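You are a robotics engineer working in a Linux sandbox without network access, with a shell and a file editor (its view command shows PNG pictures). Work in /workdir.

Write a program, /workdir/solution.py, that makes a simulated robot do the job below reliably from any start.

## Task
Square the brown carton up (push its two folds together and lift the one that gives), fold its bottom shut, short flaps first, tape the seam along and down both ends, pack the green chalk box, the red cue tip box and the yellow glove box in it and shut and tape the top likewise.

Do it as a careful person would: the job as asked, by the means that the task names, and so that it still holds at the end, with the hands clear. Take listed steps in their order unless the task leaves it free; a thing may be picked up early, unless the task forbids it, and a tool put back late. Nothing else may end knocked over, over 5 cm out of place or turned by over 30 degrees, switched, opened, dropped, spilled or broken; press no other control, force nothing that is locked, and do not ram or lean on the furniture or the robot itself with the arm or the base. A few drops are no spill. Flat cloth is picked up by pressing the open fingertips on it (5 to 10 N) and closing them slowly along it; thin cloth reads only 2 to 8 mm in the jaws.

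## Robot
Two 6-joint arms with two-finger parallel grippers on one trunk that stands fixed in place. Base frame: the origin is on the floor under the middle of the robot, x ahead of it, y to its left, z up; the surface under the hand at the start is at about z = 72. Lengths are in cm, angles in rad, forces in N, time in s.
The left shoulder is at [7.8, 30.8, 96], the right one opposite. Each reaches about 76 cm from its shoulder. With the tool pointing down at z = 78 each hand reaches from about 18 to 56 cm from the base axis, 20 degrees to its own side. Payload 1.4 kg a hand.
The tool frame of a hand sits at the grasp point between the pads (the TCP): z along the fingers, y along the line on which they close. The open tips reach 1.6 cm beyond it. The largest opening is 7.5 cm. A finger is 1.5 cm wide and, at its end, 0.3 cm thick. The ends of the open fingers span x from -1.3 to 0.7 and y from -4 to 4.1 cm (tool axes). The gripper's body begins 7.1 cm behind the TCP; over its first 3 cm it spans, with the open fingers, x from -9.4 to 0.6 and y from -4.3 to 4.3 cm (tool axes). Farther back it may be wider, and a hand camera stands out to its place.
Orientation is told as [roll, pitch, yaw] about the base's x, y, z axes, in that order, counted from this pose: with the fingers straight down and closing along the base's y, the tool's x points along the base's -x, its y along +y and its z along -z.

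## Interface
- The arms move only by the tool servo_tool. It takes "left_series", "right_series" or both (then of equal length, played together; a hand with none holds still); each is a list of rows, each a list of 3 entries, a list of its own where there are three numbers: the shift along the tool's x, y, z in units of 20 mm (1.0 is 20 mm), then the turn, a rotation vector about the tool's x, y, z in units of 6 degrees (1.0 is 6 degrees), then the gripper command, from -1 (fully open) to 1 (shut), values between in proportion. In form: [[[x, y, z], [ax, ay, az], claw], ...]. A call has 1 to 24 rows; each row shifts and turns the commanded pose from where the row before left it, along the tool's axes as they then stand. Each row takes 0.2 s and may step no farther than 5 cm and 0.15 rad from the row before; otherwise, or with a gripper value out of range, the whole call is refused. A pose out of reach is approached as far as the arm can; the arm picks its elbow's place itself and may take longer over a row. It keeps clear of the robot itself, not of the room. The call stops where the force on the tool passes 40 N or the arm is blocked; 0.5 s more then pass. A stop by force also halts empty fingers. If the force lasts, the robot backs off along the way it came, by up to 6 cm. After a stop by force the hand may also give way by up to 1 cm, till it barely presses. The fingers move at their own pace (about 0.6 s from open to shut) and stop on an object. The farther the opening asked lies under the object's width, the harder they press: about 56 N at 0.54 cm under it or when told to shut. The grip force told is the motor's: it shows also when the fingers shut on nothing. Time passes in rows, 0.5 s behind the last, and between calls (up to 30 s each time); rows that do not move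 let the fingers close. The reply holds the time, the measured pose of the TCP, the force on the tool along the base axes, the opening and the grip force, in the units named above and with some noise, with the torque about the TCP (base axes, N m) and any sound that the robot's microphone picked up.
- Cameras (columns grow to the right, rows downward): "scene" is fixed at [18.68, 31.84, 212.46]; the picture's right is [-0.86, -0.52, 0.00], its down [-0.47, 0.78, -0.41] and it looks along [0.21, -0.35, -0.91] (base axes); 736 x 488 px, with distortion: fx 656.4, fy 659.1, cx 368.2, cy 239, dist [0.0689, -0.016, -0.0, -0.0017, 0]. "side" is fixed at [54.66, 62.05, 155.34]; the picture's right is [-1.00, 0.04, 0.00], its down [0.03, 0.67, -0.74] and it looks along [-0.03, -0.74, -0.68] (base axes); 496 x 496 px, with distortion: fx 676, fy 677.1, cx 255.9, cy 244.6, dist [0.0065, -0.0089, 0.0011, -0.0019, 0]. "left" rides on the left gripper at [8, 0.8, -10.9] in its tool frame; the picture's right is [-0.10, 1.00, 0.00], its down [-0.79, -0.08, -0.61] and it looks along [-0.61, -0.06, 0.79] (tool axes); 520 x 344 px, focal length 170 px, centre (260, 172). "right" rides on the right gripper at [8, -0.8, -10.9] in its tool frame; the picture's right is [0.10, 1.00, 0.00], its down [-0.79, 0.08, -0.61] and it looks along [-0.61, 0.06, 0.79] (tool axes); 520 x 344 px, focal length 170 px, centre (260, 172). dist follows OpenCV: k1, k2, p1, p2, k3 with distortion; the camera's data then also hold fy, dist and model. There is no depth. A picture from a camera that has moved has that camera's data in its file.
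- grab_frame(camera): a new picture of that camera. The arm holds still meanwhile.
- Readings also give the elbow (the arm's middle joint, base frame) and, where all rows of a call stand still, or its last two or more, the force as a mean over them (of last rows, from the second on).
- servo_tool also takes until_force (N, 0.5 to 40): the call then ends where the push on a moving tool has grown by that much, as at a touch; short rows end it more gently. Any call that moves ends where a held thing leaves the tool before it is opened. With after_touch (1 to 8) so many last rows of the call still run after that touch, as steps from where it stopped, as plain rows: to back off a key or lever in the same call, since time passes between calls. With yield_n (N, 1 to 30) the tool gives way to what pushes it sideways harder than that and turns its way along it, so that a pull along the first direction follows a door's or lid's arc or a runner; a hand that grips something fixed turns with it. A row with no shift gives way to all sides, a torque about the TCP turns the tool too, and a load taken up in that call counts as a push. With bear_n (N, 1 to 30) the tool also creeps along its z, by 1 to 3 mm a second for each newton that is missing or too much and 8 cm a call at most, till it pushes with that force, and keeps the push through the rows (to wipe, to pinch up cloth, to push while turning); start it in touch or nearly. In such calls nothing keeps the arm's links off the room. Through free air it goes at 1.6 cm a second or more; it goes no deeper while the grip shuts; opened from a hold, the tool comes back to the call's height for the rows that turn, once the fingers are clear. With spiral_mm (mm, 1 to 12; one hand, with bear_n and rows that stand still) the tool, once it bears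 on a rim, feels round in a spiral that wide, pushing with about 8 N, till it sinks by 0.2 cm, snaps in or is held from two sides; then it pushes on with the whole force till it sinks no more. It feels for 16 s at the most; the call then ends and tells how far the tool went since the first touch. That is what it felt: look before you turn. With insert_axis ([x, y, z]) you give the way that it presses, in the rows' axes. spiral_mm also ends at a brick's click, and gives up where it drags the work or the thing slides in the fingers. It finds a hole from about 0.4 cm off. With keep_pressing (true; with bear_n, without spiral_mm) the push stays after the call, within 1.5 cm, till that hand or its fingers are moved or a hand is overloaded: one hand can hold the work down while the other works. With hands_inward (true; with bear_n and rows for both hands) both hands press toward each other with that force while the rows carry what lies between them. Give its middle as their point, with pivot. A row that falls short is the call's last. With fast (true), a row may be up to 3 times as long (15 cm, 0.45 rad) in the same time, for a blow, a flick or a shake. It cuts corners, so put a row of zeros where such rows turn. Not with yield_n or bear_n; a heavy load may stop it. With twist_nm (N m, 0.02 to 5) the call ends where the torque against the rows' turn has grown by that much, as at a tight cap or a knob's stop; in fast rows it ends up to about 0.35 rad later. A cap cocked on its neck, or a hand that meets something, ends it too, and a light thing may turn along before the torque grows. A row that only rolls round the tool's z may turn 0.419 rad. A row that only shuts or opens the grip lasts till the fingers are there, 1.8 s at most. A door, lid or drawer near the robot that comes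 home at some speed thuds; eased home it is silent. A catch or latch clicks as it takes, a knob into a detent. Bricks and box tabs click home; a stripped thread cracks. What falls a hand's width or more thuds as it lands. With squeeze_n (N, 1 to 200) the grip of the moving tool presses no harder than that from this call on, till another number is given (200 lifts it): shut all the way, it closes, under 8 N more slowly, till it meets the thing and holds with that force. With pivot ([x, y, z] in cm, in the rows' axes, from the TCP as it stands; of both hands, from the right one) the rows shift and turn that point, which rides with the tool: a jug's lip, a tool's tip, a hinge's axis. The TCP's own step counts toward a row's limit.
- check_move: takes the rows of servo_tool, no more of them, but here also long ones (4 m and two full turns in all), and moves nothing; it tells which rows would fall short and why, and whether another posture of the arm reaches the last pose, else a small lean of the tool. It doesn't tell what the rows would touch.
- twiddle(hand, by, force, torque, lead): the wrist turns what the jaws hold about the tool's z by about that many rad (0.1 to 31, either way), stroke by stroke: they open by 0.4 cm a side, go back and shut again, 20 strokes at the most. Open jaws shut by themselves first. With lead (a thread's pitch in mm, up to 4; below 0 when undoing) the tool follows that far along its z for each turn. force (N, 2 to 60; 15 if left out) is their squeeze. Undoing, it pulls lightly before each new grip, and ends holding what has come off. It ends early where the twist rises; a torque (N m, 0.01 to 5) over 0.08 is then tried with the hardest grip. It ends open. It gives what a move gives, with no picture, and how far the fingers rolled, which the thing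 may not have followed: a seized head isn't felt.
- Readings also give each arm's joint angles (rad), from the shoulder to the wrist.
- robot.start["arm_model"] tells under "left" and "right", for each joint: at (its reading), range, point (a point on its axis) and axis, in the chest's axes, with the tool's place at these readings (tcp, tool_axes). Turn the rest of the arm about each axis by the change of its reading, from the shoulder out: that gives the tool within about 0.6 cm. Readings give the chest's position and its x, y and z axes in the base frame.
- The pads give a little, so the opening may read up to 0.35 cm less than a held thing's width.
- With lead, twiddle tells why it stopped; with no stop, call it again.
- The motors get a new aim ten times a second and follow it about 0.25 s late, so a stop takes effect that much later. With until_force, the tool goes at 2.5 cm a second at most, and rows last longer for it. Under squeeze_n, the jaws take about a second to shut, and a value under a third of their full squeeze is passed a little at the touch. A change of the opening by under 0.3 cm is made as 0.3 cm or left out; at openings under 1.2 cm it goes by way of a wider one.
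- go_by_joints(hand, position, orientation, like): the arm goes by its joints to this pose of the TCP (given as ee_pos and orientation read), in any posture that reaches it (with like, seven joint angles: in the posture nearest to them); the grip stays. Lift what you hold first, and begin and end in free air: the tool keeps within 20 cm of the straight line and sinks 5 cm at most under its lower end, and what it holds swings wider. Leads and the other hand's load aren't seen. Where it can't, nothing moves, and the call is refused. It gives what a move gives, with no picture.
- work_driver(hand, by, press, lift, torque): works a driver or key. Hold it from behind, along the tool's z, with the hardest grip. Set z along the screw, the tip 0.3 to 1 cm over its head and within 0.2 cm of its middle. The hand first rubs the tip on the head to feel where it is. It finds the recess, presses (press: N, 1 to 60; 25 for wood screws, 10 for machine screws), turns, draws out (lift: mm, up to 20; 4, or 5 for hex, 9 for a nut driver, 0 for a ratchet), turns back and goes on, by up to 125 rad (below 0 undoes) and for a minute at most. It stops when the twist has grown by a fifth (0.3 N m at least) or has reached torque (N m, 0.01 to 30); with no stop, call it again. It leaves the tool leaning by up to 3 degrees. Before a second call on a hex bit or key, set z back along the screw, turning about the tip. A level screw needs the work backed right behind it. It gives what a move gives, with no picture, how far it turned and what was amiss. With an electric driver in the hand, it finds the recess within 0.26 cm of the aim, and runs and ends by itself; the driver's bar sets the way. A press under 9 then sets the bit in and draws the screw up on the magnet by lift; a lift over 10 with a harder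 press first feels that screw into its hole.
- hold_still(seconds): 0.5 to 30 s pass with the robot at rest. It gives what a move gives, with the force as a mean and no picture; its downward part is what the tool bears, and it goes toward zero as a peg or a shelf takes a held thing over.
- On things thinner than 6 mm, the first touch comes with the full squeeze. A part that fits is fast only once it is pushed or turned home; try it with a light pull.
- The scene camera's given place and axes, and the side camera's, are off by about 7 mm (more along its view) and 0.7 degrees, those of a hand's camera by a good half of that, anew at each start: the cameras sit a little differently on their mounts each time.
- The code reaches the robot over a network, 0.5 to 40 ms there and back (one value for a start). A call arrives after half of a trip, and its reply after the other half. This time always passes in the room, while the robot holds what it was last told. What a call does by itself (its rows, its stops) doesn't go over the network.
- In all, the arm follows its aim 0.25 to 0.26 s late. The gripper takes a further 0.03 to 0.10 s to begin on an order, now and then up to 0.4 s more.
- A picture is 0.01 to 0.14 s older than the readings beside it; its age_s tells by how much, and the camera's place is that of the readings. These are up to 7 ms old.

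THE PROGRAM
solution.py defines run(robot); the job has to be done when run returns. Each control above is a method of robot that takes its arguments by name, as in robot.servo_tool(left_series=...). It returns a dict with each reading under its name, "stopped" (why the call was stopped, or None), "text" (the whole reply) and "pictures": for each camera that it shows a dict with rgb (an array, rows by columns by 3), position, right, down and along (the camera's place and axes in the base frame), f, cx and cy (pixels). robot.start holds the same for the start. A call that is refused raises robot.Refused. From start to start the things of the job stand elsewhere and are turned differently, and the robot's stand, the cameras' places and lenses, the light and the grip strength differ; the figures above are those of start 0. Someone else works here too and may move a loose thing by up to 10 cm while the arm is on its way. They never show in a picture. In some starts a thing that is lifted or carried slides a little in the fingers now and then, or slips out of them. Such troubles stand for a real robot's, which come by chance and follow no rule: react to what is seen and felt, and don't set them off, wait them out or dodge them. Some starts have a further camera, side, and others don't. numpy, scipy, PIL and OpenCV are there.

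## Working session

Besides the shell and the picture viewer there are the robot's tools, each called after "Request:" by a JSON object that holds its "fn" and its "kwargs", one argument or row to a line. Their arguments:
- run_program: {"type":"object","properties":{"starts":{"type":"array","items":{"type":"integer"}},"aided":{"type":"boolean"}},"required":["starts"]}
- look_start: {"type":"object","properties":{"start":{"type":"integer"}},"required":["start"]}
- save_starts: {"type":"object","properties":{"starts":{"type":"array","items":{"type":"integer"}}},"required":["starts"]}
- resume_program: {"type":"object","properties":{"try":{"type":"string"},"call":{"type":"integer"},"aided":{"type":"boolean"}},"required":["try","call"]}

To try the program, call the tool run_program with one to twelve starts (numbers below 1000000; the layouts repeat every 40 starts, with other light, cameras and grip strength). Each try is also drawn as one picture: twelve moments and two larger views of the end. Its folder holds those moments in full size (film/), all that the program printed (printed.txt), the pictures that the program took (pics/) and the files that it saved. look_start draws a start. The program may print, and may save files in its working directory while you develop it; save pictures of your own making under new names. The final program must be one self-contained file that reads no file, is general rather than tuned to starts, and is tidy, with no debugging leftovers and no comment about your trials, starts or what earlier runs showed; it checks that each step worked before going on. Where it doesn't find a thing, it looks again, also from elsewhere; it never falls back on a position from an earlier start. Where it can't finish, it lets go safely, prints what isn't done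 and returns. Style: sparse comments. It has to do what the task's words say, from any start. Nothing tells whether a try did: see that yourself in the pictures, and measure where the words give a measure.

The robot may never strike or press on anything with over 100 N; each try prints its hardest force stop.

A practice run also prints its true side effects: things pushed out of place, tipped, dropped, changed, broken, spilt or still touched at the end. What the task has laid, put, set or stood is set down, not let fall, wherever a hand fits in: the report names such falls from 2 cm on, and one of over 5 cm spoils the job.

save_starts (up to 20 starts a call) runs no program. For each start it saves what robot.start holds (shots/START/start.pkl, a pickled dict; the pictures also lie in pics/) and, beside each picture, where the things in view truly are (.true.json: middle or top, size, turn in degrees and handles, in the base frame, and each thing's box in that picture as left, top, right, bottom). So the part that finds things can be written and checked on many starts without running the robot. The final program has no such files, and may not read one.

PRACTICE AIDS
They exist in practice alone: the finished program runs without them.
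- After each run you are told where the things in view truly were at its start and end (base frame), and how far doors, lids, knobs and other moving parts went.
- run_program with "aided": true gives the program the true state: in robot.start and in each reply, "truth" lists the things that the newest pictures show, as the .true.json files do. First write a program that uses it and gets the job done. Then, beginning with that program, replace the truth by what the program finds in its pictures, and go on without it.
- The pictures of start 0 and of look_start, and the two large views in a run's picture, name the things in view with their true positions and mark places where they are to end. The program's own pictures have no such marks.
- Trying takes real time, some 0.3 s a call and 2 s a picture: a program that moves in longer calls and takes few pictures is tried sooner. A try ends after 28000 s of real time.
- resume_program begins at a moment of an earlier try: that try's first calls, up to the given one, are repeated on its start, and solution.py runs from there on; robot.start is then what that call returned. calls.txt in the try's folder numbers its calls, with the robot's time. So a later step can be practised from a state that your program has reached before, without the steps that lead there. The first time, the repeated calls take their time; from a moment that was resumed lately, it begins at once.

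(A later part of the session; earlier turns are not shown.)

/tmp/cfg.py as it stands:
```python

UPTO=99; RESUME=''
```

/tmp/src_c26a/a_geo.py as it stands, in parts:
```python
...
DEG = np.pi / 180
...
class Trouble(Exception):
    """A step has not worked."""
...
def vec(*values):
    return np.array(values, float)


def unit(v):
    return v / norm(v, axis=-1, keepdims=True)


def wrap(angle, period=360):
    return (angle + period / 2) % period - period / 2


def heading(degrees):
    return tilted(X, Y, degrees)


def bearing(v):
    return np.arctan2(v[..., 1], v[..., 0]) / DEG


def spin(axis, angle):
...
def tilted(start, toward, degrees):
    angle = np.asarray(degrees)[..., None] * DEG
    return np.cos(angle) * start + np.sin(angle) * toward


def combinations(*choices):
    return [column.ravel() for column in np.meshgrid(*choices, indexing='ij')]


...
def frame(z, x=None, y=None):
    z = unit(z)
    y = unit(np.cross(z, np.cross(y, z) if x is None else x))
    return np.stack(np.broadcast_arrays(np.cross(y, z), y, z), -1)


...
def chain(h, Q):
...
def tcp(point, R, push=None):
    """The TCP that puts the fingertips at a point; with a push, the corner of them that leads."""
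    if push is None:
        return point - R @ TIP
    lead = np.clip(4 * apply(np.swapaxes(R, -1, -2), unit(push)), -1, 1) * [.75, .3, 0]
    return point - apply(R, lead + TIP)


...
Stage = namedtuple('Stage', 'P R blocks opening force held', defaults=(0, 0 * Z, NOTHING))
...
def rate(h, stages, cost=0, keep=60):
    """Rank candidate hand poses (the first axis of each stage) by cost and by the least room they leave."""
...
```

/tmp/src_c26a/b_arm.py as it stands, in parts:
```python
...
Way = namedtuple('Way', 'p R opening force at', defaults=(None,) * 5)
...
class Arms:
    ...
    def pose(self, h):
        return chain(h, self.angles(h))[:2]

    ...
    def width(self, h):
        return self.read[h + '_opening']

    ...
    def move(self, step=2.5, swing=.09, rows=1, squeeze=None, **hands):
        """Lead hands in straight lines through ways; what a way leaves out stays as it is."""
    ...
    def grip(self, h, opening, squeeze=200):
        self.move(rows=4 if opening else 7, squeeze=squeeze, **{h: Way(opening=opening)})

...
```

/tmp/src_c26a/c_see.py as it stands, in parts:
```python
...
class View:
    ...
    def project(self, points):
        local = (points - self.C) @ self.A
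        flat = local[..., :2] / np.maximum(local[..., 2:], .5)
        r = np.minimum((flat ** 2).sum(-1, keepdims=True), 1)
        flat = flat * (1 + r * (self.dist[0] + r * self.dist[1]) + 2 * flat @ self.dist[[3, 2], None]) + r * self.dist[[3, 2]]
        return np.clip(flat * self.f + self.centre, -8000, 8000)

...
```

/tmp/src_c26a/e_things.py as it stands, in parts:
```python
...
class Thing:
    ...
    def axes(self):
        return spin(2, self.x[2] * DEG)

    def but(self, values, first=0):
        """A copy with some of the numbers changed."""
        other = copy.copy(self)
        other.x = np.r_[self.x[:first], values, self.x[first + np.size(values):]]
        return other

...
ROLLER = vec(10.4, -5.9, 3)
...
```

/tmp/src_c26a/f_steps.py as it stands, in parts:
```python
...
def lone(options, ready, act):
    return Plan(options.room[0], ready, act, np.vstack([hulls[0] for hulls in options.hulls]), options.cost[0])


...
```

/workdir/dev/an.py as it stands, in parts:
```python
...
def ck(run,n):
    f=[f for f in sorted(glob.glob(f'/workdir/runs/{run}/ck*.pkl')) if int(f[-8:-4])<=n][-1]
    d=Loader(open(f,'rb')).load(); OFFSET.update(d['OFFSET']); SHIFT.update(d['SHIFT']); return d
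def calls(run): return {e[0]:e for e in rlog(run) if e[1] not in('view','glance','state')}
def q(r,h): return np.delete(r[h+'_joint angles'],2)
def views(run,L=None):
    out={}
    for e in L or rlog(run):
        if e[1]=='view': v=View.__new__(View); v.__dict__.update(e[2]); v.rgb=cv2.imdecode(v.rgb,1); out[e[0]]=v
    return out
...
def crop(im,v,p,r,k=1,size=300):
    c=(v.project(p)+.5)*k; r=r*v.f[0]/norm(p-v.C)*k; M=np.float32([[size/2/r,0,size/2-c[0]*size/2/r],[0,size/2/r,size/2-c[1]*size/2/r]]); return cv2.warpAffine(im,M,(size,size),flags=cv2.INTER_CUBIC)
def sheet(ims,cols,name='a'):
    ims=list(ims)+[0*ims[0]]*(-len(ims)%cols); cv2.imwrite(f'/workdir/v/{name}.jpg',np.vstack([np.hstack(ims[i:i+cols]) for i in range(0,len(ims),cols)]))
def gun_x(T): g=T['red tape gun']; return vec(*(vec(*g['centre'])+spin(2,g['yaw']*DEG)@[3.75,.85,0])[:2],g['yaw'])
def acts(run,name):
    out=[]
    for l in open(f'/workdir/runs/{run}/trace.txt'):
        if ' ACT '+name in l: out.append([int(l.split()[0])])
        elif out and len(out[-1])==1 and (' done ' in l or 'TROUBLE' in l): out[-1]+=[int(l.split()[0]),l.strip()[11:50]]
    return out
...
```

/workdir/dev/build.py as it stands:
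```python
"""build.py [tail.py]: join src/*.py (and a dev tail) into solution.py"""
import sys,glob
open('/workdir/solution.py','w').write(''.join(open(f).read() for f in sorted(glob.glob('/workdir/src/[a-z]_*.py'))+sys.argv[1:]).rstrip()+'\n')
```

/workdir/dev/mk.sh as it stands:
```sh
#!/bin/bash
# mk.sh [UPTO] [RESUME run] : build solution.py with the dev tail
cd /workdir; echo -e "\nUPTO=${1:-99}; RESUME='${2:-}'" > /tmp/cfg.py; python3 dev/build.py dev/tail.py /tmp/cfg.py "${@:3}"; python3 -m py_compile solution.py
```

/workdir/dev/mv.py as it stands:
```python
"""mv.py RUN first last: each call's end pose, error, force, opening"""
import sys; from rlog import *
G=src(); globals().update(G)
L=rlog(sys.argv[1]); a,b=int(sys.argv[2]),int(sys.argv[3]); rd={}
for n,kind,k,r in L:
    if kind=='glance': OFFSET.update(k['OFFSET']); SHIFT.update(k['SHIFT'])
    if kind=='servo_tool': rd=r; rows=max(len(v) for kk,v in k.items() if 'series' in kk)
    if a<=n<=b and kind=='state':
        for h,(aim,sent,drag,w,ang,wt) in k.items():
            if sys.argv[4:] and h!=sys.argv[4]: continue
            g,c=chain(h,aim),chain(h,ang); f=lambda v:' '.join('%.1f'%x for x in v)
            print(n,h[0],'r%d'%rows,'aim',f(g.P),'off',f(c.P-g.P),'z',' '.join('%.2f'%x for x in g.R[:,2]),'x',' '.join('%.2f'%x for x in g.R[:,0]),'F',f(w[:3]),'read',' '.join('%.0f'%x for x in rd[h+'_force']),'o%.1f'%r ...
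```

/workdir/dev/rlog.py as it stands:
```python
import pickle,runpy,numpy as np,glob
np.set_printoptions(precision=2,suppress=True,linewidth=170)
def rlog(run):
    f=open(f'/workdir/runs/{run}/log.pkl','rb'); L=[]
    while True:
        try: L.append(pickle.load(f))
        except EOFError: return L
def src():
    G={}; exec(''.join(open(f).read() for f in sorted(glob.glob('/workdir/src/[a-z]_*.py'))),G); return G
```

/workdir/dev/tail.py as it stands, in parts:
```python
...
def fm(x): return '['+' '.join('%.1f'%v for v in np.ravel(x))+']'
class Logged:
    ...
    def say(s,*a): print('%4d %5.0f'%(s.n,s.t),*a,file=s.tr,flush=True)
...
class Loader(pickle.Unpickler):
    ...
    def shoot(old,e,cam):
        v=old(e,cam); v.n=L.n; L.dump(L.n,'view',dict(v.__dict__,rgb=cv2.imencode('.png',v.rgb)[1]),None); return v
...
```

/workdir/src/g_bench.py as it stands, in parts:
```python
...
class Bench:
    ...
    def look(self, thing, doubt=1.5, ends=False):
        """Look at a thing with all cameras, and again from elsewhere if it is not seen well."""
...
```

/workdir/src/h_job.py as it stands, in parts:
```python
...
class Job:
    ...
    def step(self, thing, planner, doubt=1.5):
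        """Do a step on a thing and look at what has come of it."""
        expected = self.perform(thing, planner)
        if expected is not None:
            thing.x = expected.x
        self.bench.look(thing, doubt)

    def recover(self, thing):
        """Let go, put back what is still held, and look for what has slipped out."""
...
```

```bash
cd /workdir && cat src/b_arm.py | sed -n 1,175p
```

```text
# ---------------------------------------------------------------- motion

Way = namedtuple('Way', 'p R opening force at', defaults=(None,) * 5)
Load = namedtuple('Load', 'weight centre balls thing origin', defaults=(None, None))
EMPTY = Load(0, 0 * Z, NOTHING)
MOST_LEAD = .49


class Arms:
    """Moves the hands in true coordinates, allowing for joint offsets, friction, loads and pushes."""

    def __init__(self, robot):
        self.robot, self.read, self.heard = robot, dict(robot.start), ''
        self.load = {h: EMPTY for h in HANDS}
        self.opening = {h: self.read[h + '_opening'] for h in HANDS}
        self.sent, self.aim, self.drag, self.wrench, self.unsure = {}, {}, {}, {}, {}
        for h in HANDS:
            self.reset(h)

    def angles(self, h):
        return np.delete(self.read[h + '_joint angles'], 2) + OFFSET[h]

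    def reset(self, h):
        self.sent[h], self.aim[h] = self.angles(h) - OFFSET[h], self.angles(h)
        self.drag[h], self.wrench[h], self.unsure[h] = np.zeros(6), np.zeros(6), True

    def correct(self, h, offset, shift):
        self.aim[h] = self.aim[h] + offset
        OFFSET[h], SHIFT[h] = OFFSET[h] + offset, SHIFT[h] + shift

    def pose(self, h):
        return chain(h, self.angles(h))[:2]

    def goal(self, h):
        return chain(h, self.aim[h])[:2]

    def hull(self, h):
        return hull(chain(h, self.angles(h)), self.width(h), self.load[h].balls)

    def width(self, h):
        return self.read[h + '_opening']

    def give(self, h, direction):
        """How far (cm) a newton bends the arm in a direction."""
        c = chain(h, self.aim[h])
        return (chain(h, self.aim[h] + spring(h, c, direction)).P - c.P) @ direction

    def carrying(self, *hands):
        return any(self.load[h].weight for h in hands)

    def note(self, reply):
        self.read.update({k: v for k, v in reply.items() if k != 'pictures'})
        self.heard += reply.get('heard') or ''

    def wait(self, seconds):
        self.note(self.robot.hold_still(seconds=seconds))

    def lead(self, h, Q, opening, wrenches):
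        """The joint commands under which the arm comes to the true angles Q and exerts the wrenches."""
        c, load, drags = chain(h, Q), self.load[h], []
        for step in np.diff(np.vstack([self.aim[h], Q]), axis=0):
            drags.append(np.clip((drags[-1] if drags else self.drag[h]) + step / (.3 * DEG), -1, 1))
        weight = load.weight * Z
        free = Q + lag(c, np.array(drags), load.weight)
        free += spring(h, c, weight + 0 * c.P, np.cross(c.R @ load.centre / 100, weight))
        push = spring(h, c, wrenches[:, :3], wrenches[:, 3:])
        push /= np.maximum(norm(push, axis=1, keepdims=True) / MOST_LEAD, 1)
        tries = limited(h, free + np.linspace(1, 0, 11)[:, None, None] * push, .01)
        allowed = guard(h, tries, opening) > 0
        allowed[-1] = True
        return tries[allowed.argmax(0), np.arange(len(Q))] - OFFSET[h], drags[-1]

    def play(self, tracks, leeway=3, **options):
        """Run tracks of (true joint angles, opening, wrench), one a hand; rows may fall a little short."""
        tracks = {h: [np.array(column) for column in zip(*track)] for h, track in tracks.items()}
        led, needs = {}, []
        for h, (Q, openings, wrenches) in tracks.items():
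            commands, self.drag[h] = self.lead(h, Q, openings.max(), wrenches)
            led[h] = np.vstack([self.sent[h], commands])
            c = chain(h, led[h])
            needs += [norm(np.diff(c.P, axis=0), axis=1) / 4.5,
                      norm(rotvec(np.swapaxes(c.R[:-1], 1, 2) @ c.R[1:]), axis=1) / .135]
        parts = np.maximum(np.ceil(np.max(needs, 0)), 1).astype(int)
        steps = [(i, (k + 1) / n) for i, n in enumerate(parts) for k in range(n)]
        for first in range(0, len(steps), 24):
            batch, rows, sent = steps[first:first + 24], {}, {}
            for h, (_, openings, _) in tracks.items():
                sent[h] = np.array([self.sent[h]] + [led[h][i] * (1 - u) + led[h][i + 1] * u for i, u in batch])
                c = chain(h, sent[h])
                back = np.swapaxes(c.R[:-1], 1, 2)
                shifts = (back @ np.diff(c.P, axis=0)[..., None])[..., 0] / 2
                turns = rotvec(back @ c.R[1:]) / (6 * DEG)
                rows[h + '_series'] = [[s.tolist(), t.tolist(), float(np.clip(1 - openings[i] / 3.75, -1, 1))]
                                       for s, t, (i, _) in zip(shifts, turns, batch)]
            try:
                reply = self.robot.servo_tool(**rows, **options)
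            except self.robot.Refused as refusal:
                raise Trouble(str(refusal))
            self.note(reply)
            why = reply['stopped'] or next((f'{key}: {reply[key]}' for key in reply if 'out of reach' in key), '')
            row = re.search(r'row (\d+)', why)
            done = min(int(row[1]), len(batch)) if row else len(batch)
            end = batch[done - 1][0]
            for h, (Q, openings, wrenches) in tracks.items():
                self.sent[h], self.aim[h] = sent[h][done], Q[end]
                self.opening[h], self.wrench[h] = openings[end], wrenches[end]
                if reply['stopped'] and f'({OTHER[h]} hand)' not in why:
                    self.reset(h)
                elif why:
                    self.sent[h], self.unsure[h] = sent[h][done - 1:done + 1].mean(0), True
            short = re.search(r'short by ([\d.]+) cm', why)
            lacking = float(short[1]) + .2 if short else 1 if 'left the tool' in why and not self.carrying(*tracks) else np.inf
            if lacking < min(leeway, 1.5):
                rest = {h: list(zip(*track))[min(end + bool(short), len(track[0]) - 1):] for h, track in tracks.items()}
                return self.play(rest, leeway - lacking, **options) if end + bool(short) < len(parts) else None
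            if why:
                raise Trouble(why)

    def move(self, step=2.5, swing=.09, rows=1, squeeze=None, **hands):
        """Lead hands in straight lines through ways; what a way leaves out stays as it is."""
        hands = {h: [ways] if isinstance(ways, Way) else ways for h, ways in hands.items()}
        now = {h: (*self.goal(h), self.opening[h], self.wrench[h]) for h in hands}
        tracks = {h: [] for h in hands}
        for i in range(max(map(len, hands.values()))):
            then, count = {}, rows
            for h, ways in hands.items():
                way = ways[i] if i < len(ways) else Way()
                p, R, opening = (old if new is None else new for old, new in zip(now[h], way[:3]))
                wrench = now[h][3]
                if way.force is not None:
                    wrench = np.r_[way.force, np.cross(0 * Z if way.at is None else way.at - p, way.force) / 100]
                then[h] = p, R, opening, wrench
                count = max(count, norm(p - now[h][0]) / step, norm(rotvec(now[h][1].T @ R)) / swing,
                            norm((wrench - now[h][3])[:3]) / 1.5, norm((wrench - now[h][3])[3:]) / .3)
            count = int(np.ceil(count - 1e-6))
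            u = np.arange(1, count + 1)[:, None] / count
            for h in hands:
                (p0, R0, _, w0), (p1, R1, opening, w1) = now[h], then[h]
                Q = joints(h, p0 + (p1 - p0) * u, R0 @ Rotation.from_rotvec(rotvec(R0.T @ R1) * u).as_matrix())[0]
                if norm(chain(h, Q[-1]).P - p1) > 3 or slack(h, Q).min() < -.15:
                    raise Trouble(f'the {h} hand cannot reach')
                tracks[h] += [(limited(h, q), opening, w0 + (w1 - w0) * k) for q, k in zip(Q, u)]
            now = then
        self.play(tracks, **({} if squeeze is None else {'squeeze_n': squeeze}))

    def grip(self, h, opening, squeeze=200):
        self.move(rows=4 if opening else 7, squeeze=squeeze, **{h: Way(opening=opening)})

    def withdraw(self, h):
        """Draw a hand back or up, whichever there is room for."""
        p, R = self.goal(h)
        shifts = np.array([2 * Z - 5 * R[:, 2], -5 * R[:, 2], 5 * Z, 4 * Z + 3 * X, 4 * Z - 3 * X, 3 * Z, Z - 2 * R[:, 2]])
        Q, margin = joints(h, p + shifts, np.broadcast_to(R, (len(shifts), 3, 3)))
        body = hull(chain(h, Q), self.width(h), self.load[h].balls)
        spare = np.min([10 * margin, guard(h, Q, self.width(h)), apart(body, self.hull(OTHER[h])) - .5], 0)
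        if spare.max() > 0:
            self.move(step=1.5, **{h: Way(p + shifts[(spare > 0).argmax()], force=0 * Z)})

    def let_go(self):
        """Ease off, open hands that carry nothing, and draw back."""
        with suppress(Trouble):
            self.move(rows=4, **{h: Way(*self.pose(h), force=0 * Z) for h in HANDS})
        for h in HANDS:
            if not self.carrying(h) and self.width(h) < 7:
                with suppress(Trouble):
                    self.grip(h, min(self.width(h) + 3.5, 7.5))
            with suppress(Trouble):
                self.withdraw(h)

    def settle(self, h):
        """Name the commanded pose anew: it is lost at a stop, and drifts when rows fall short by too little to be told."""
        if self.unsure[h]:
            self.reset(h)
        c = chain(h, self.sent[h])
        try:
```

```bash
cd /workdir && cat > /tmp/q21.py <<'EOF'
from an import *
ims=[]
for run in ('124_start230','124_start254','119_start190','119_start214','116_start150'):
    L=rlog(run); V=views(run,L); G={e[0]:e[2] for e in L if e[1]=='glance' and e[2]['cls']=='Gun'}; S={e[0]:e[2] for e in L if e[1]=='state'}
    for a,b,_ in acts(run,'hauling')[:11]:
        ck(run,a); n0=max(k for k in G if k<=a); n1=min(k for k in G if k>=b); x0,x1=gun_x(G[n0]['T']),gun_x(G[n1]['T'])
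        c=chain('right',S[a+2]['right'][4]); g=chain('right',S[a+2]['right'][0]); e=chain('right',S[a+3]['right'][0]); shift=e.P-g.P
        tip=c.P+g.P-tcp(g.P,g.R,-Z); est=G[n0]['d']['x']; roller=vec(*est[:2],72)+spin(2,est[2]*DEG)@(ROLLER+2.6*Z); tr=vec(*x0[:2],72)+spin(2,x0[2]*DEG)@(ROLLER+2.6*Z)
        near=[v for k,v in V.items() if n0-12<=k<=a and v.camera=='right' and norm(v.C-roller)<19 and k>max([0]+[q[1] for q in acts(run,'hauling') if q[1]<a])]
        u=unit(shift); A=np.c_[u,np.cross(Z,u),Z]; moved=norm((vec(*x1[:2],72)+spin(2,x1[2]*DEG)@ROLLER-tr)[:2])
        print(run[4:],a,'moved %.1f of %.0f'%(moved,norm(shift)),'tip-est',np.round((tip-roller)@A,1),'tip-true',np.round((tip-tr)@A,1),'z',np.round(g.R[:,2]@A,1),'dir %.0f'%wrap(bearing(u)-x0[2]),len(near))
        if near and norm(tip-roller)<3 and len(ims)<12:
            v=near[-1]; im=cv2.resize(v.rgb[...,::-1],None,fx=4,fy=4,interpolation=cv2.INTER_CUBIC)
            for p,col in ((roller,(0,255,0)),(tip*[1,1,0]+77.6*Z,(255,0,0))): cv2.circle(im,np.int32((v.project(p)+.5)*4),2,col,-1)
            cv2.line(im,np.int32((v.project(tip*[1,1,0]+77.6*Z)+.5)*4),np.int32((v.project(tip*[1,1,0]+77.6*Z+2*u)+.5)*4),(255,0,0),1)
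            im=crop(im,v,roller,4,4,220); cv2.putText(im,'%s %d %.0f'%(run[-3:],a,moved),(2,14),0,.5,(0,255,255),1); ims.append(im)
sheet(ims,4)
EOF
dev/py /tmp/q21.py
```

```text
start230 361 moved 0.6 of 8 tip-est [ 0.5 -0.6 -0.7] tip-true [-3.4 -0.6 -0.7] z [-0.5  0.2 -0.8] dir -24 2
start230 380 moved 1.8 of 5 tip-est [-0.  -0.2  0.1] tip-true [ 0.3 -0.9  0.1] z [ 0.2 -0.4 -0.9] dir -26 1
start230 408 moved 0.1 of 5 tip-est [ 0.2 -0.4  0. ] tip-true [ 0.8 -1.1  0. ] z [-0.1  0.4 -0.9] dir -55 1
start230 437 moved 0.0 of 5 tip-est [ 0.1 -0.3  0.1] tip-true [ 0.4 -0.9  0.1] z [-0.1  0.4 -0.9] dir -55 1
start230 474 moved 1.2 of 8 tip-est [-0.1 -0.2  0. ] tip-true [ 0.1 -1.1  0. ] z [ 0.2 -0.4 -0.9] dir -33 1
start230 493 moved 0.6 of 8 tip-est [ 0.2 -0.1  0.1] tip-true [ 0.4 -0.8  0.1] z [ 0.3 -0.2 -0.9] dir -59 1
start230 512 moved 0.1 of 8 tip-est [ 0.2 -0.2  0.1] tip-true [ 0.5 -0.9  0.1] z [-0.1  0.4 -0.9] dir -61 1
start230 541 moved 0.5 of 8 tip-est [-0.2 -0.6 -0.1] tip-true [ 0.  -1.1 -0.1] z [ 0.4  0.  -0.9] dir -61 1
start230 561 moved 0.3 of 8 tip-est [ 0.1 -0.   0.1] tip-true [ 0.3 -0.6  0.1] z [ 0.3 -0.2 -0.9] dir -63 1
start230 580 moved 0.3 of 8 tip-est [-0.  -0.   0.1] tip-true [ 0.1 -0.6  0.1] z [ 0.3 -0.2 -0.9] dir -64 1
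start230 599 moved 8.2 of 8 tip-est [-0.3 -0.5 -0.1] tip-true [-0.1 -1.1 -0.1] z [ 0.4  0.  -0.9] dir -65 1
start254 306 moved 0.6 of 5 tip-est [0.2 0.1 0.3] tip-true [-0.2  0.1  0.3] z [-0.  -0.4 -0.9] dir -8 1
start254 325 moved 0.0 of 8 tip-est [ 0.  -0.2  0.3] tip-true [-0.1  0.2  0.3] z [-0.2 -0.4 -0.9] dir 17 1
start254 350 moved 0.0 of 8 tip-est [ 0.  -0.2  0.3] tip-true [-0.2  0.   0.3] z [-0.2 -0.4 -0.9] dir 17 1
start254 374 moved 0.0 of 8 tip-est [ 0.  -0.3  0.3] tip-true [-0.1  0.1  0.3] z [-0.2 -0.4 -0.9] dir 17 1
start254 398 moved 0.0 of 8 tip-est [ 0.  -0.2  0.3] tip-true [-0.   0.1  0.3] z [-0.2 -0.4 -0.9] dir 17 1
start254 422 moved 0.0 of 8 tip-est [ 0.  -0.2  0.3] tip-true [-0.3  0.   0.3] z [-0.2 -0.4 -0.9] dir 17 1
start254 446 moved 1.9 of 8 tip-est [ 0.1 -0.1  0.3] tip-true [-0.2  0.   0.3] z [-0.2 -0.4 -0.9] dir 17 1
start254 497 moved 0.0 of 8 tip-est [0.3 0.1 0.3] tip-true [-0.1  0.1  0.3] z [-0.  -0.4 -0.9] dir -11 1
start254 516 moved 1.5 of 8 tip-est [ 0.2 -0.1  0.3] tip-true [-0.3 -0.2  0.3] z [-0.  -0.4 -0.9] dir -11 1Traceback (most recent call last):
  File "/tmp/q21.py", line 7, in <module>
    c=chain('right',S[a+2]['right'][4]); g=chain('right',S[a+2]['right'][0]); e=chain('right',S[a+3]['right'][0]); shift=e.P-g.P
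                    ~^^^^^
KeyError: 542
```

```bash
cd /workdir && sed -i "s/for a,b,_ in acts(run,'hauling')\[:11\]:/for a,b,_ in acts(run,'hauling')[{'124_start230':slice(3,11),'124_start254':slice(0,4)}.get(run,slice(0,6))]:\n        if a+3 not in S or 'right' not in S[a+3] or a+2 not in S: continue/; s/len(ims)<12/len(ims)<20/" /tmp/q21.py && dev/py /tmp/q21.py | tail -15
```

```text
start190 328 moved 0.0 of 5 tip-est [ 0.  -0.   0.1] tip-true [ 0.9 -0.4  0.1] z [ 0.  0. -1.] dir -70 1
start190 342 moved 0.2 of 5 tip-est [ 0.1 -0.3  0. ] tip-true [ 0.8 -1.1  0. ] z [ 0.  0. -1.] dir -47 1
start190 356 moved 0.0 of 5 tip-est [-0.1 -0.1  0.1] tip-true [ 0.8 -0.2  0.1] z [ 0.  0. -1.] dir -70 1
start190 369 moved 2.2 of 5 tip-est [-0.2 -0.2  0.1] tip-true [ 0.7 -0.3  0.1] z [ 0.  0. -1.] dir -71 1
start214 334 moved 2.8 of 8 tip-est [-0.4 -0.1  0.2] tip-true [-1.8 -0.   0.2] z [-0. -0. -1.] dir 15 1
start214 349 moved 7.9 of 8 tip-est [-4.7  7.1  0.1] tip-true [-5.2  7.3  0.1] z [-0.   0.3 -0.9] dir 13 1
start214 896 moved 1.6 of 3 tip-est [-0.1 -0.1  0.3] tip-true [-0.2  0.1  0.3] z [-0. -0. -1.] dir 115 1
start214 938 moved 1.2 of 3 tip-est [-0.4 -0.2  0.3] tip-true [-0.5  0.1  0.3] z [-0. -0. -1.] dir 114 1
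start214 952 moved 1.2 of 3 tip-est [-0.3 -0.2  0.3] tip-true [-0.5  0.4  0.3] z [ 0. -0. -1.] dir 111 1
start214 965 moved 4.9 of 3 tip-est [-0.6 -0.1  0.3] tip-true [ 0.1 -0.3  0.3] z [-0.  0. -1.] dir -139 1
start150 275 moved 1.8 of 5 tip-est [-0.  -0.1 -0. ] tip-true [-0.6 -1.2 -0. ] z [ 0.  0. -1.] dir -25 1
start150 289 moved 0.2 of 3 tip-est [-0.1 -0.4  0. ] tip-true [ 0.1 -1.7  0. ] z [ 0.  0. -1.] dir -27 1
start150 303 moved 0.3 of 5 tip-est [-0.1 -0.2 -0. ] tip-true [-0.  -1.7 -0. ] z [ 0.  0. -1.] dir -28 1
start150 317 moved 0.3 of 3 tip-est [ 0.2 -0.   0.2] tip-true [ 0.8 -0.6  0.2] z [ 0.  0. -1.] dir -52 1
start150 330 moved 8.5 of 8 tip-est [-0.6  0.1 -0. ] tip-true [-0.3 -0.6 -0. ] z [-0.  0. -1.] dir -30 1
```

View /workdir/v/a.jpg

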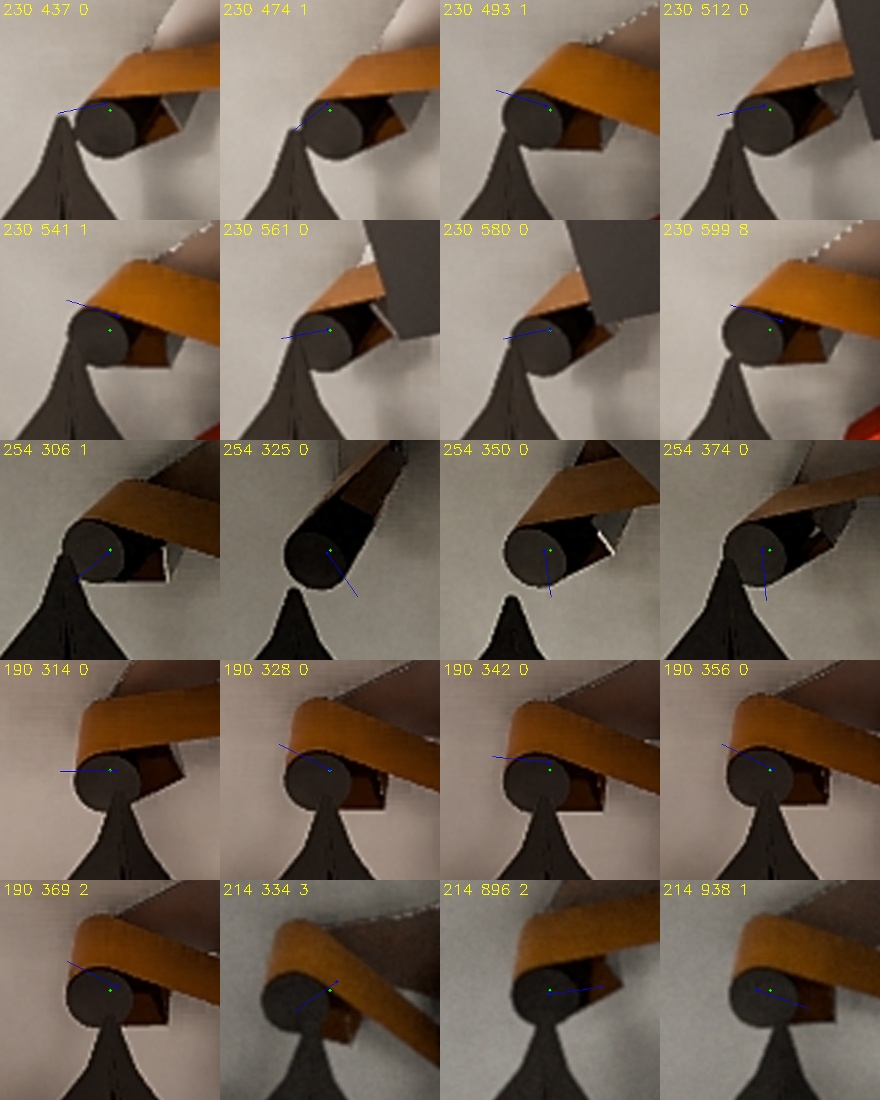

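```bash
cd /workdir && cat > /tmp/q22.py <<'EOF'
from an import *
ims=[]
for run in ('124_start235','124_start232','124_start239','124_start231'):
    L=rlog(run); V=views(run,L); G={e[0]:e[2] for e in L if e[1]=='glance' and e[2]['cls']=='Gun' and e[3] is not None}; cands=[]
    for n,g in G.items():
        x=g['d']['x']; v=[v for k,v in V.items() if n-3<k<=n and v.camera=='right'][-1]; A=spin(2,x[2]*DEG); o=vec(*x[:2],72); r=(v.C-o-A@vec(8,-4,5.4))@A
        cands.append((norm(r[:2])/r[2]+norm(r)/40,n,v,o,A,r))
    for _,n,v,o,A,r in sorted(cands,key=lambda c:c[0])[:1]+sorted(cands,key=lambda c:c[0])[2:3]:
        k=15; gx,gy=np.meshgrid(np.arange(-6,15,1/k),np.arange(8,-11,-1/k)); P=o+np.dstack([gx,gy,0*gx+5.4])@A.T
        im=cv2.remap(v.rgb[...,::-1],np.float32(v.project(P)),None,cv2.INTER_CUBIC); im=np.uint8(255*(im/255)**.7)
        for a in range(-6,15,2):
            for b in range(-10,9,2): cv2.circle(im,(int((a+6)*k),int((8-b)*k)),2 if a==0 or b==0 else 1,(0,255,0),-1)
        cv2.putText(im,'eye %.0f %.0f %.0f'%tuple(r),(2,14),0,.5,(0,255,255),1); ims.append(im)
sheet(ims,4)
EOF
dev/py /tmp/q22.py
```

```text
(no output)
```

View /workdir/v/a.jpg

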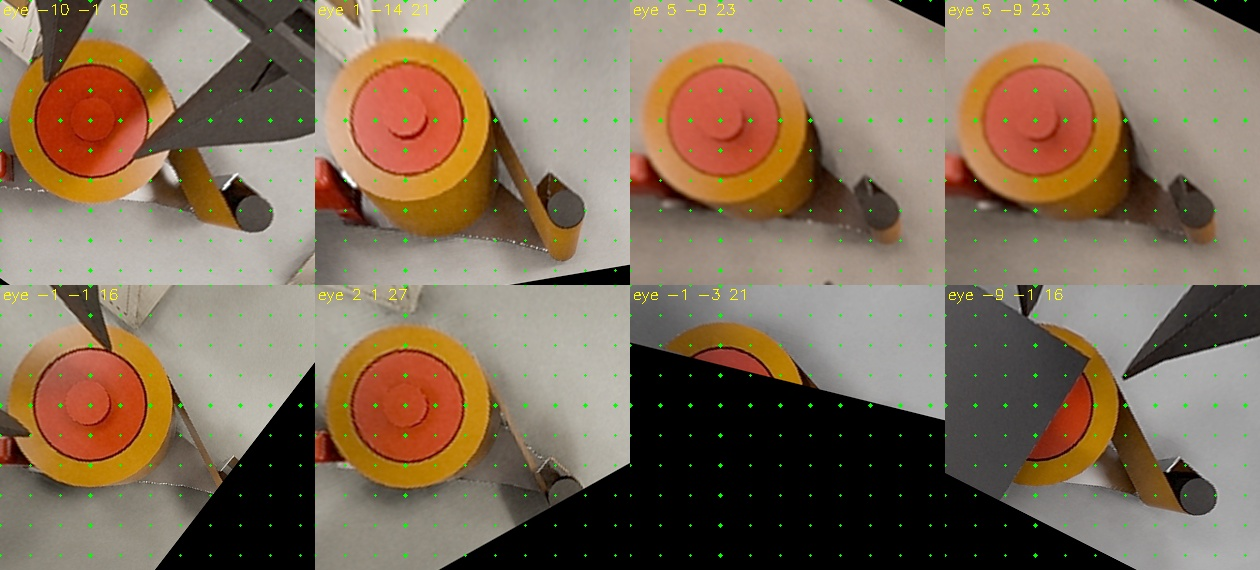

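```bash
cd /workdir && sed -n 1,17p src/f_steps.py; grep -n "^def rate" -B3 -A34 src/a_geo.py; grep -n "^def frame" -A8 src/a_geo.py; grep -n "^def tilted\|^def turn\|^def cone" -A5 src/a_geo.py; ls runs/124_start254/ck02[89]* runs/124_start230/ck033*
```

```text
# ---------------------------------------------------------------- opening the carton

# A step as planned: the least room it leaves, where the hands begin, the action, and the room that a lone hand takes.
Plan = namedtuple('Plan', 'room ready act sweep cost', defaults=(NOTHING, 0))
FREE = Way(force=0 * Z)


def lone(options, ready, act):
    return Plan(options.room[0], ready, act, np.vstack([hulls[0] for hulls in options.hulls]), options.cost[0])


def better(plans):
    return max(plans, key=lambda plan: worth(plan.room) - plan.cost)


308-    return np.minimum(spare, 2.5) + 30 * np.minimum(spare - .3, 0)
309-
310-
311:def rate(h, stages, cost=0, keep=60):
312-    """Rank candidate hand poses (the first axis of each stage) by cost and by the least room they leave."""
313-    n = max(len(s.P) if s.P.ndim > 1 else 1 for s in stages)
314-    found = [joints(h, np.broadcast_to(s.P, (n, 3)), np.broadcast_to(s.R, (n, 3, 3))) for s in stages]
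315-    index, cost = np.arange(n), cost + sum((np.exp(((stages[0].R * R).sum((-1, -2)) - 3) / .06) for R in SHUNNED[h]), np.zeros(n))
316-    spare = np.minimum(3, 10 * np.min([margin for _, margin in found], 0))
317-
318-    def prune(most):
319-        order = np.argsort(cost[index] - worth(spare))[:most]
320-        order = order[spare[order] > min(0, spare[order].max() - .5)]
321-        return index[order], spare[order]
322-
323-    led = []
324-    index, spare = prune(n)
325-    for s, (Q, _) in zip(stages, found):
326-        led.append(Q.copy())
327-        if s.force.any():
328-            led[-1][index] += spring(h, chain(h, Q[index]), s.force)
329-            spare = np.minimum(spare, np.minimum(10 * slack(h, led[-1][index]), guard(h, led[-1][index], s.opening)) + .5)
330-        spare = np.minimum(spare, guard(h, Q[index], s.opening))
331-    for s, (Q, _) in zip(stages, found):
332-        index, spare = prune(1500)
333-        c = chain(h, Q[index])
334-        spare = np.minimum(spare, np.minimum(room(links(c), s.blocks), 3 * room(skin(c, s.opening, s.held), s.blocks)))
335-    index, spare = prune(keep)
336-    return Options(index, spare, cost[index], [hull(chain(h, Q[index]), s.opening, s.held) for s, Q in zip(stages, led)])
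337-
338-
339-def pair(first, second, together):
340-    """The best two options and their room, given which of their stages happen together."""
341-    gap = np.min([[apart(one, second.hulls[j]) for one in first.hulls[i]] for i, j in together], 0)
342-    a, b = first.room[:, None], second.room[None]
343-    spare = np.minimum(gap - 1, np.minimum(a, b))
344-    value = worth(spare) + .1 * (a + b) + .03 * np.minimum(gap, 8) - first.cost[:, None] - second.cost
345-    i, j = np.unravel_index(value.argmax(), value.shape)
85:def frame(z, x=None, y=None):
86-    z = unit(z)
87-    y = unit(np.cross(z, np.cross(y, z) if x is None else x))
88-    return np.stack(np.broadcast_arrays(np.cross(y, z), y, z), -1)
89-
90-
91-def cone(axis, leans, rolls=16):
92-    """Tool orientations whose z leans from the axis by the given angles, in all directions and rolls."""
93-    base, found = frame(axis, x=vec(1, .01, .02)), []
64:def turn(axis, degrees):
65-    return Rotation.from_rotvec(axis * np.asarray(degrees)[..., None] * DEG).as_matrix()
66-
67-
68-def apply(R, v):
69-    return (R @ v[..., None])[..., 0]
--
72:def tilted(start, toward, degrees):
73-    angle = np.asarray(degrees)[..., None] * DEG
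74-    return np.cos(angle) * start + np.sin(angle) * toward
75-
76-
77-def combinations(*choices):
--
91:def cone(axis, leans, rolls=16):
92-    """Tool orientations whose z leans from the axis by the given angles, in all directions and rolls."""
93-    base, found = frame(axis, x=vec(1, .01, .02)), []
94-    for lean in leans:
95-        for way in np.linspace(0, 360, max(1, round(24 * np.sin(lean * DEG))), endpoint=False):
96-            found.append(base @ turn(heading(way), lean) @ spin(2, np.arange(rolls) * 2 * np.pi / rolls))
runs/124_start230/ck0336.pkl
runs/124_start254/ck0290.pkl
runs/124_start254/ck0296.pkl
```

```bash
cd /workdir && cat > /tmp/x.py <<'EOF'

def probe(job):
    bench,arms,gun=job.bench,job.arms,job.bench.gun
    bench.look(gun); home=gun.x.copy()
    def tow(closing,change,back):
        def planner():
            blocks=bench.blocks(gun)
            c,lean,aside=combinations((closing,closing+180),(-40,-25,-10,0,10,25,40),(-10,0,10))
            y=heading(gun.x[2]+c); R=frame(tilted(tilted(-Z,np.cross(y,Z),lean),y,aside),y=y)
            spot=ROLLER+1.3*Z+back*heading(130); P=gun.at+gun.axes@spot+0*y
            poses=[gun.x+u*change for u in np.linspace(0,1,5)]
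            Ps=[x*[1,1,0]+72*Z+spin(2,x[2]*DEG)@spot+0*y for x in poses]; Rs=[spin(2,(x[2]-gun.x[2])*DEG)@R for x in poses]
            o=rate('right',[Stage(P+5*Z,R,blocks,5.5)]+[Stage(Ps[k],Rs[k],blocks,5.5) for k in (0,2,4)]+[Stage(Ps[4]+5*Z,Rs[4],blocks,5.5)],abs(lean)/40+abs(aside)/10,1); i=o.index[0]
            L.say('  choice',c[i],lean[i],aside[i])
            def act(arms):
                arms.move(step=1,right=Way(P[i])); bench.eyes.shoot('right'); arms.grip('right',0); L.say('  width',arms.width('right')); bench.eyes.shoot('right')
                arms.move(step=.8,swing=.06,right=[Way(p[i],r[i]) for p,r in zip(Ps[1:],Rs[1:])]); L.say('  width',arms.width('right'),fm(arms.pose('right')[0]-Ps[4][i])); bench.eyes.shoot('right')
                arms.grip('right',5.5); bench.eyes.shoot('right'); arms.move(step=1,right=Way(Ps[4][i]+5*Z)); bench.eyes.shoot('right'); L.say('  want',fm(poses[-1]))
                return gun.but(poses[-1])
            return lone(o,{'right':Way(P[i]+5*Z,R[i],5.5)},act)
        job.step(gun,planner,2)
    for closing,back in ((35,0),(-50,.5)):
        for change in (vec(8,-8,10),None):
            try: tow(closing,home-gun.x if change is None else change,back)
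            except Trouble as e: L.say('TROUBLE',e); job.recover(gun)
    raise Trouble('probe over')
Job.tape=probe
EOF
dev/mk.sh 99 124 /tmp/x.py && echo ok
```

```text
ok
```

Request:
{"fn": "resume_program", "kwargs": {
  "try": "124_start254",
  "call": 290,
  "aided": true
}}

```text
start 254: the program ran to its end; ended at 679 s after 62 calls; force stops 1, the hardest at 56 N; side effects: none; picture: runs/125_start254/film.png
truly, at the start (base frame, cm): brown carton middle [37.5, -13.4, 72.2], turned -143.0 degrees; green chalk box middle [41.9, 12.6, 73.4], turned 80.0 degrees; brown carton inside top [34.8, -9.8, 79.8], turned -143.0 degrees; red cue tip box middle [59.5, -14.0, 73.5], turned -167.0 degrees; yellow glove box middle [53.7, 6.5, 73.7], turned 69.0 degrees; brown carton back wall middle [25.6, -22.4, 73.1], turned to 178.0 degrees (shut 90.0, open 0.0); brown carton back top flap middle [31.0, -29.5, 73.1], turned to 0.0 degrees (shut 90.0, open 0.0); brown carton front top flap middle [42.9, -20.4, 72.2], turned to 0.0 degrees (shut 90.0, open 0.0); carton leaflet middle [43.7, -42.6, 85.3], turned -143.0 degrees; brown carton back bottom flap middle [20.2, -15.4, 73.1], turned to 0.0 degrees (shut 90.0, open 0.0); brown carton left top flap middle [45.5, -18.0, 72.8], turned to 0.0 degrees (shut 90.0, open 0.0); brown carton left wall middle [40.3, -11.2, 72.8], turned to 2.0 degrees (shut 90.0, open 0.0); brown carton front bottom flap middle [32.2, -6.3, 72.2], turned to 0.0 degrees (shut 90.0, open 0.0); brown carton left bottom flap middle [35.2, -4.5, 72.8], turned to 0.0 degrees (shut 90.0, open 0.0); red tape gun middle [5.7, -36.5, 74.9], turned -60.0 degrees
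truly, at the end (base frame, cm): brown carton middle [35.1, -8.6, 84.6], turned -31.0 degrees; green chalk box middle [44.6, 18.8, 73.4], turned 171.0 degrees; brown carton inside top [39.1, -2.0, 89.1], turned -31.0 degrees; red cue tip box middle [59.8, -13.9, 73.5], turned -169.0 degrees; yellow glove box middle [64.7, -3.3, 73.7], turned 69.0 degrees; brown carton front bottom flap middle [36.6, -6.0, 92.1], turned to 51.5 degrees (shut 90.0, open 0.0); brown carton left bottom flap middle [33.0, 1.5, 89.0], turned to 94.6 degrees (shut 90.0, open 0.0); brown carton front top flap middle [35.1, -8.5, 75.8], turned to 1.0 degrees (shut 90.0, open 0.0); brown carton right bottom flap middle [45.7, -5.9, 89.0], turned to 95.6 degrees (shut 90.0, open 0.0); brown carton left wall middle [29.8, 3.6, 84.6], turned to 87.4 degrees (shut 90.0, open 0.0); brown carton back bottom flap middle [42.1, 1.7, 92.1], turned to 51.6 degrees (shut 90.0, open 0.0); red tape gun middle [5.8, -37.0, 74.9], turned -71.0 degrees; brown carton right wall middle [48.9, -8.0, 84.6], turned to 87.4 degrees (shut 90.0, open 0.0); cracked collar middle [-3.2, -61.9, 72.9], turned -135.0 degrees; brown carton left top flap middle [29.9, 3.6, 76.2], turned to 1.2 degrees (shut 90.0, open 0.0); brown carton back wall middle [43.6, 4.2, 84.6], turned to 92.6 degrees (shut 90.0, open 0.0)
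truly, parts that move: brown carton back wall turns from 90 (shut) to 0 (open) degrees: 178 at the start, 45 to 178 on the way, 92.6 at the end; brown carton back top flap turns from 90 (shut) to 0 (open) degrees: 0 at the start, 0 to 13 on the way, 1.6 at the end; brown carton front top flap turns from 90 (shut) to 0 (open) degrees: 0 at the start, -1.6 to 9 on the way, 1 at the end; brown carton back bottom flap turns from 90 (shut) to 0 (open) degrees: 0 at the start, -0.9 to 90.4 on the way, 51.6 at the end; brown carton left top flap turns from 90 (shut) to 0 (open) degrees: 0 at the start, 0 to 1.4 on the way, 1.2 at the end; brown carton left wall turns from 90 (shut) to 0 (open) degrees: 2 at the start, 2 to 135 on the way, 87.4 at the end; brown carton front bottom flap turns from 90 (shut) to 0 (open) degrees: 0 at the start, -2.2 to 90 on the way, 51.5 at the end; brown carton left bottom flap turns from 90 (shut) to 0 (open) degrees: 0 at the start, -1 to 157.5 on the way, 94.6 at the end
STOPPED taping its bottom : probe over t674
```

```bash
cd /workdir && cut -c1-200 runs/125_start254/trace.txt; cat > /tmp/q23.py <<'EOF'
from an import *
run=sys.argv[1]; V=views(run); ims=[]
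for a,b,_ in acts(run,'probe'):
    for k in [k for k in V if a<k<=b][:5]: ims.append(cv2.resize(np.uint8(255*(V[k].rgb[60:260,150:370,::-1]/255)**.7),None,fx=1.15,fy=1.15))
sheet(ims,5)
EOF
dev/py /tmp/q23.py 125_start254
```

```text
 290   596 STEP 4 taping its bottom
 296   609   see tape gun off1.1 [7.7 -39.2 -57.8] err [-0.6 0.1 2.2] z2.9 tilt0 f0.74/0.8 cpu0.8
 296   609   choice 35 -10 -10
 296   609  plan probe right room-6.7 cpu0.0
 296   609 TROUBLE the arms have no room for it
 305   622   see tape gun off0.6 [7.9 -39.1 -59.0] err [-0.4 0.2 1.0] z2.9 tilt0 f0.80/1.3 cpu0.9
 305   622   choice 35 -10 -10
 305   622  plan probe right room-4.7 cpu0.0
 305   622 TROUBLE the arms have no room for it
 314   632   see tape gun off0.4 [7.8 -39.2 -58.2] err [-0.5 0.2 1.8] z2.9 tilt0 f0.80/1.3 cpu0.9
 314   632   choice 130 10 10
 314   632  plan probe right room-2.6 cpu0.0
 314   632 TROUBLE the arms have no room for it
 324   643   see tape gun off0.2 [7.9 -39.1 -58.7] err [-0.4 0.2 1.3] z2.9 tilt0 f0.81/1.3 cpu0.9
 324   643   choice 130 -10 0
 324   643  plan probe right room2.0 cpu0.0
 328   647   see tape gun None [7.9 -39.1 -58.7] err [-0.4 0.2 1.3] z2.9 tilt0 f0.86/0.9 cpu0.9
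 334   653   see tape gun off0.2 [7.9 -39.0 -59.0] err [-0.4 0.3 1.0] z2.9 tilt0 f0.81/1.3 cpu0.8
 334   653   choice 130 -10 0
 334   653  plan probe right room1.9 cpu0.0
 335   657  ACT probe
 338   660      ! [('stopped', 'stopped in row 2 (right hand): the force on the tool passed its limit at 56 N (the readings are from after the stop); the commanded pose is now the measured one')]
 338   660 TROUBLE stopped in row 2 (right hand): the force on the tool passed its limit at 56 N (the readings are from after the stop); the commanded pose is now the measured one
 349   674   see tape gun off3.0 [7.4 -40.0 -68.9] err [-0.5 0.3 2.1] z2.9 tilt0 f0.83/1.0 cpu0.9
 349   674 STOPPED probe over
```

View /workdir/v/a.jpg

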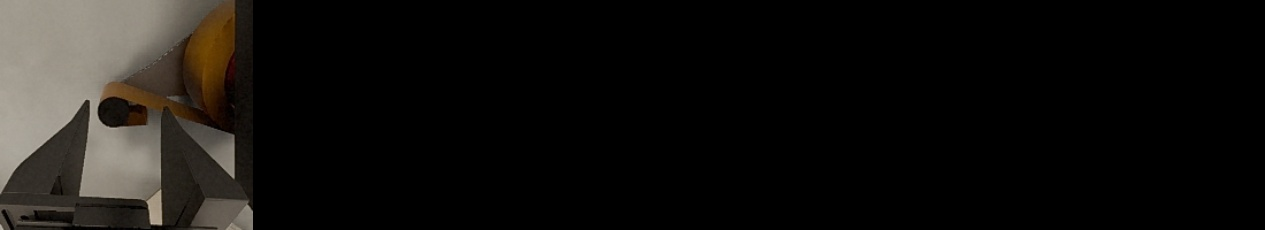

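```bash
cd /workdir && dev/py dev/mv.py 125_start254 335 342 right | cut -c1-200; cat > /tmp/q24.py <<'EOF'
from an import *
C=calls('125_start254')
for n in (336,338,339): r=C[n][3]; print(n,C[n][1],{k:r[k] for k in r if k.startswith('right') and 'joint' not in k and 'elbow' not in k},r.get('heard'))
EOF
dev/py /tmp/q24.py; sed -n 56,72p dev/an.py | cut -c1-260; ls runs/125_start254/film | head -20
```

```text
335 r r13 aim 8.4 -50.5 81.3 off 0.1 0.0 0.1 z -0.16 0.06 -0.98 x -0.93 0.32 0.17 F 0.0 0.0 0.0 read -1 -1 2 o5.5
336 r r5 aim 8.4 -50.5 76.3 off -0.2 0.4 2.6 z -0.16 0.06 -0.98 x -0.93 0.32 0.17 F 0.0 0.0 0.0 read 4 -0 33 o5.5
338 r r7 aim 7.9 -50.2 79.1 off 0.0 0.0 0.0 z -0.22 0.07 -0.97 x -0.92 0.32 0.24 F 0.0 0.0 0.0 read 2 1 3 o0.1
340 r r4 aim 8.0 -50.2 79.1 off 0.0 -0.0 0.0 z -0.22 0.07 -0.97 x -0.92 0.32 0.24 F 0.0 0.0 0.0 read 2 1 -1 o0.1
342 r r4 aim 8.0 -50.2 79.1 off 0.0 -0.0 0.0 z -0.22 0.07 -0.97 x -0.92 0.32 0.24 F 0.0 0.0 0.0 read -0 1 -2 o3.6
336 servo_tool {'right_ee_pos': [7.53, -51.05, 78.8], 'right_orientation': [-0.019, 0.185, -0.314], 'right_force': [3.6, -0.4, 32.8], 'right_moment': [1.08, -0.55, -0.29], 'right_opening': 5.47, 'right_grip_force': 0.4} None
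338 servo_tool {'right_ee_pos': [7.27, -51.12, 78.94], 'right_orientation': [-0.04, 0.213, -0.314], 'right_force': [1.5, 0.7, 2.6], 'right_mean force': [3.9, 0.02, 33.41], 'right_moment': [-0.03, 0.02, -0.14], 'right_opening': 0.14, 'right_grip_force': 56.8} None
339 hold_still {'right_ee_pos': [7.26, -51.1, 78.96], 'right_orientation': [-0.041, 0.215, -0.316], 'right_force': [1.2, 1.5, -0.8], 'right_mean force': [1.26, 1.01, 0.12], 'right_moment': [-0.09, 0.09, -0.15], 'right_opening': 0.14, 'right_grip_force': 55.1} None
def why(h,stages,cost=0,top=1):
    """per-stage margins of the best candidate"""
    o=RATE(h,stages,cost,top); n=max(len(s.P) if s.P.ndim>1 else 1 for s in stages); i=o.index[0]; out=[]
    for s in stages:
        P,R=np.broadcast_to(s.P,(n,3))[i],np.broadcast_to(s.R,(n,3,3))[i]; Q,m=joints(h,P,R); c=chain(h,Q); L=Q+spring(h,c,s.force)
        r=dict(lim=10*m,guard=guard(h,Q,s.opening),link=room(links(c),s.blocks),skin=3*room(skin(c,s.opening,s.held),s.blocks),led=min(10*slack(h,L),guard(h,L,s.opening))+.5); k=min(r,key=r.get)
        if k=='lim': k+=str(np.minimum(Q-OFFSET[h]-LOW,HIGH-Q+OFFSET[h]).argmin()+1 if slack(h,Q)<=m+1e-9 else 'R')
        if k in('skin','link'): k+='#%d'%np.argmin([room(skin(c,s.opening,s.held) if k=='skin' else links(c),[b]) for b in s.blocks])
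        out.append('%s%.1f'%(k+':',min(r.values())))
    print('  ',h,'room%.1f cost%.1f'%(o.room[0],o.cost[0]),*out)
RATE=rate
def explain(f,G=None):
    G=G or GG; old=G['rate']
    def r(h,stages,cost=0,keep=60): why(h,stages,cost); return old(h,stages,cost,keep)
    G['rate']=r
    try: p=f(); print('  plan room %.1f'%p.room); return p
    finally: G['rate']=old
00_0s.png
01_29s.png
02_61s.png
03_90s.png
04_181s.png
05_231s.png
06_316s.png
07_398s.png
08_494s.png
09_596s.png
10_644s.png
11_679s.png
```

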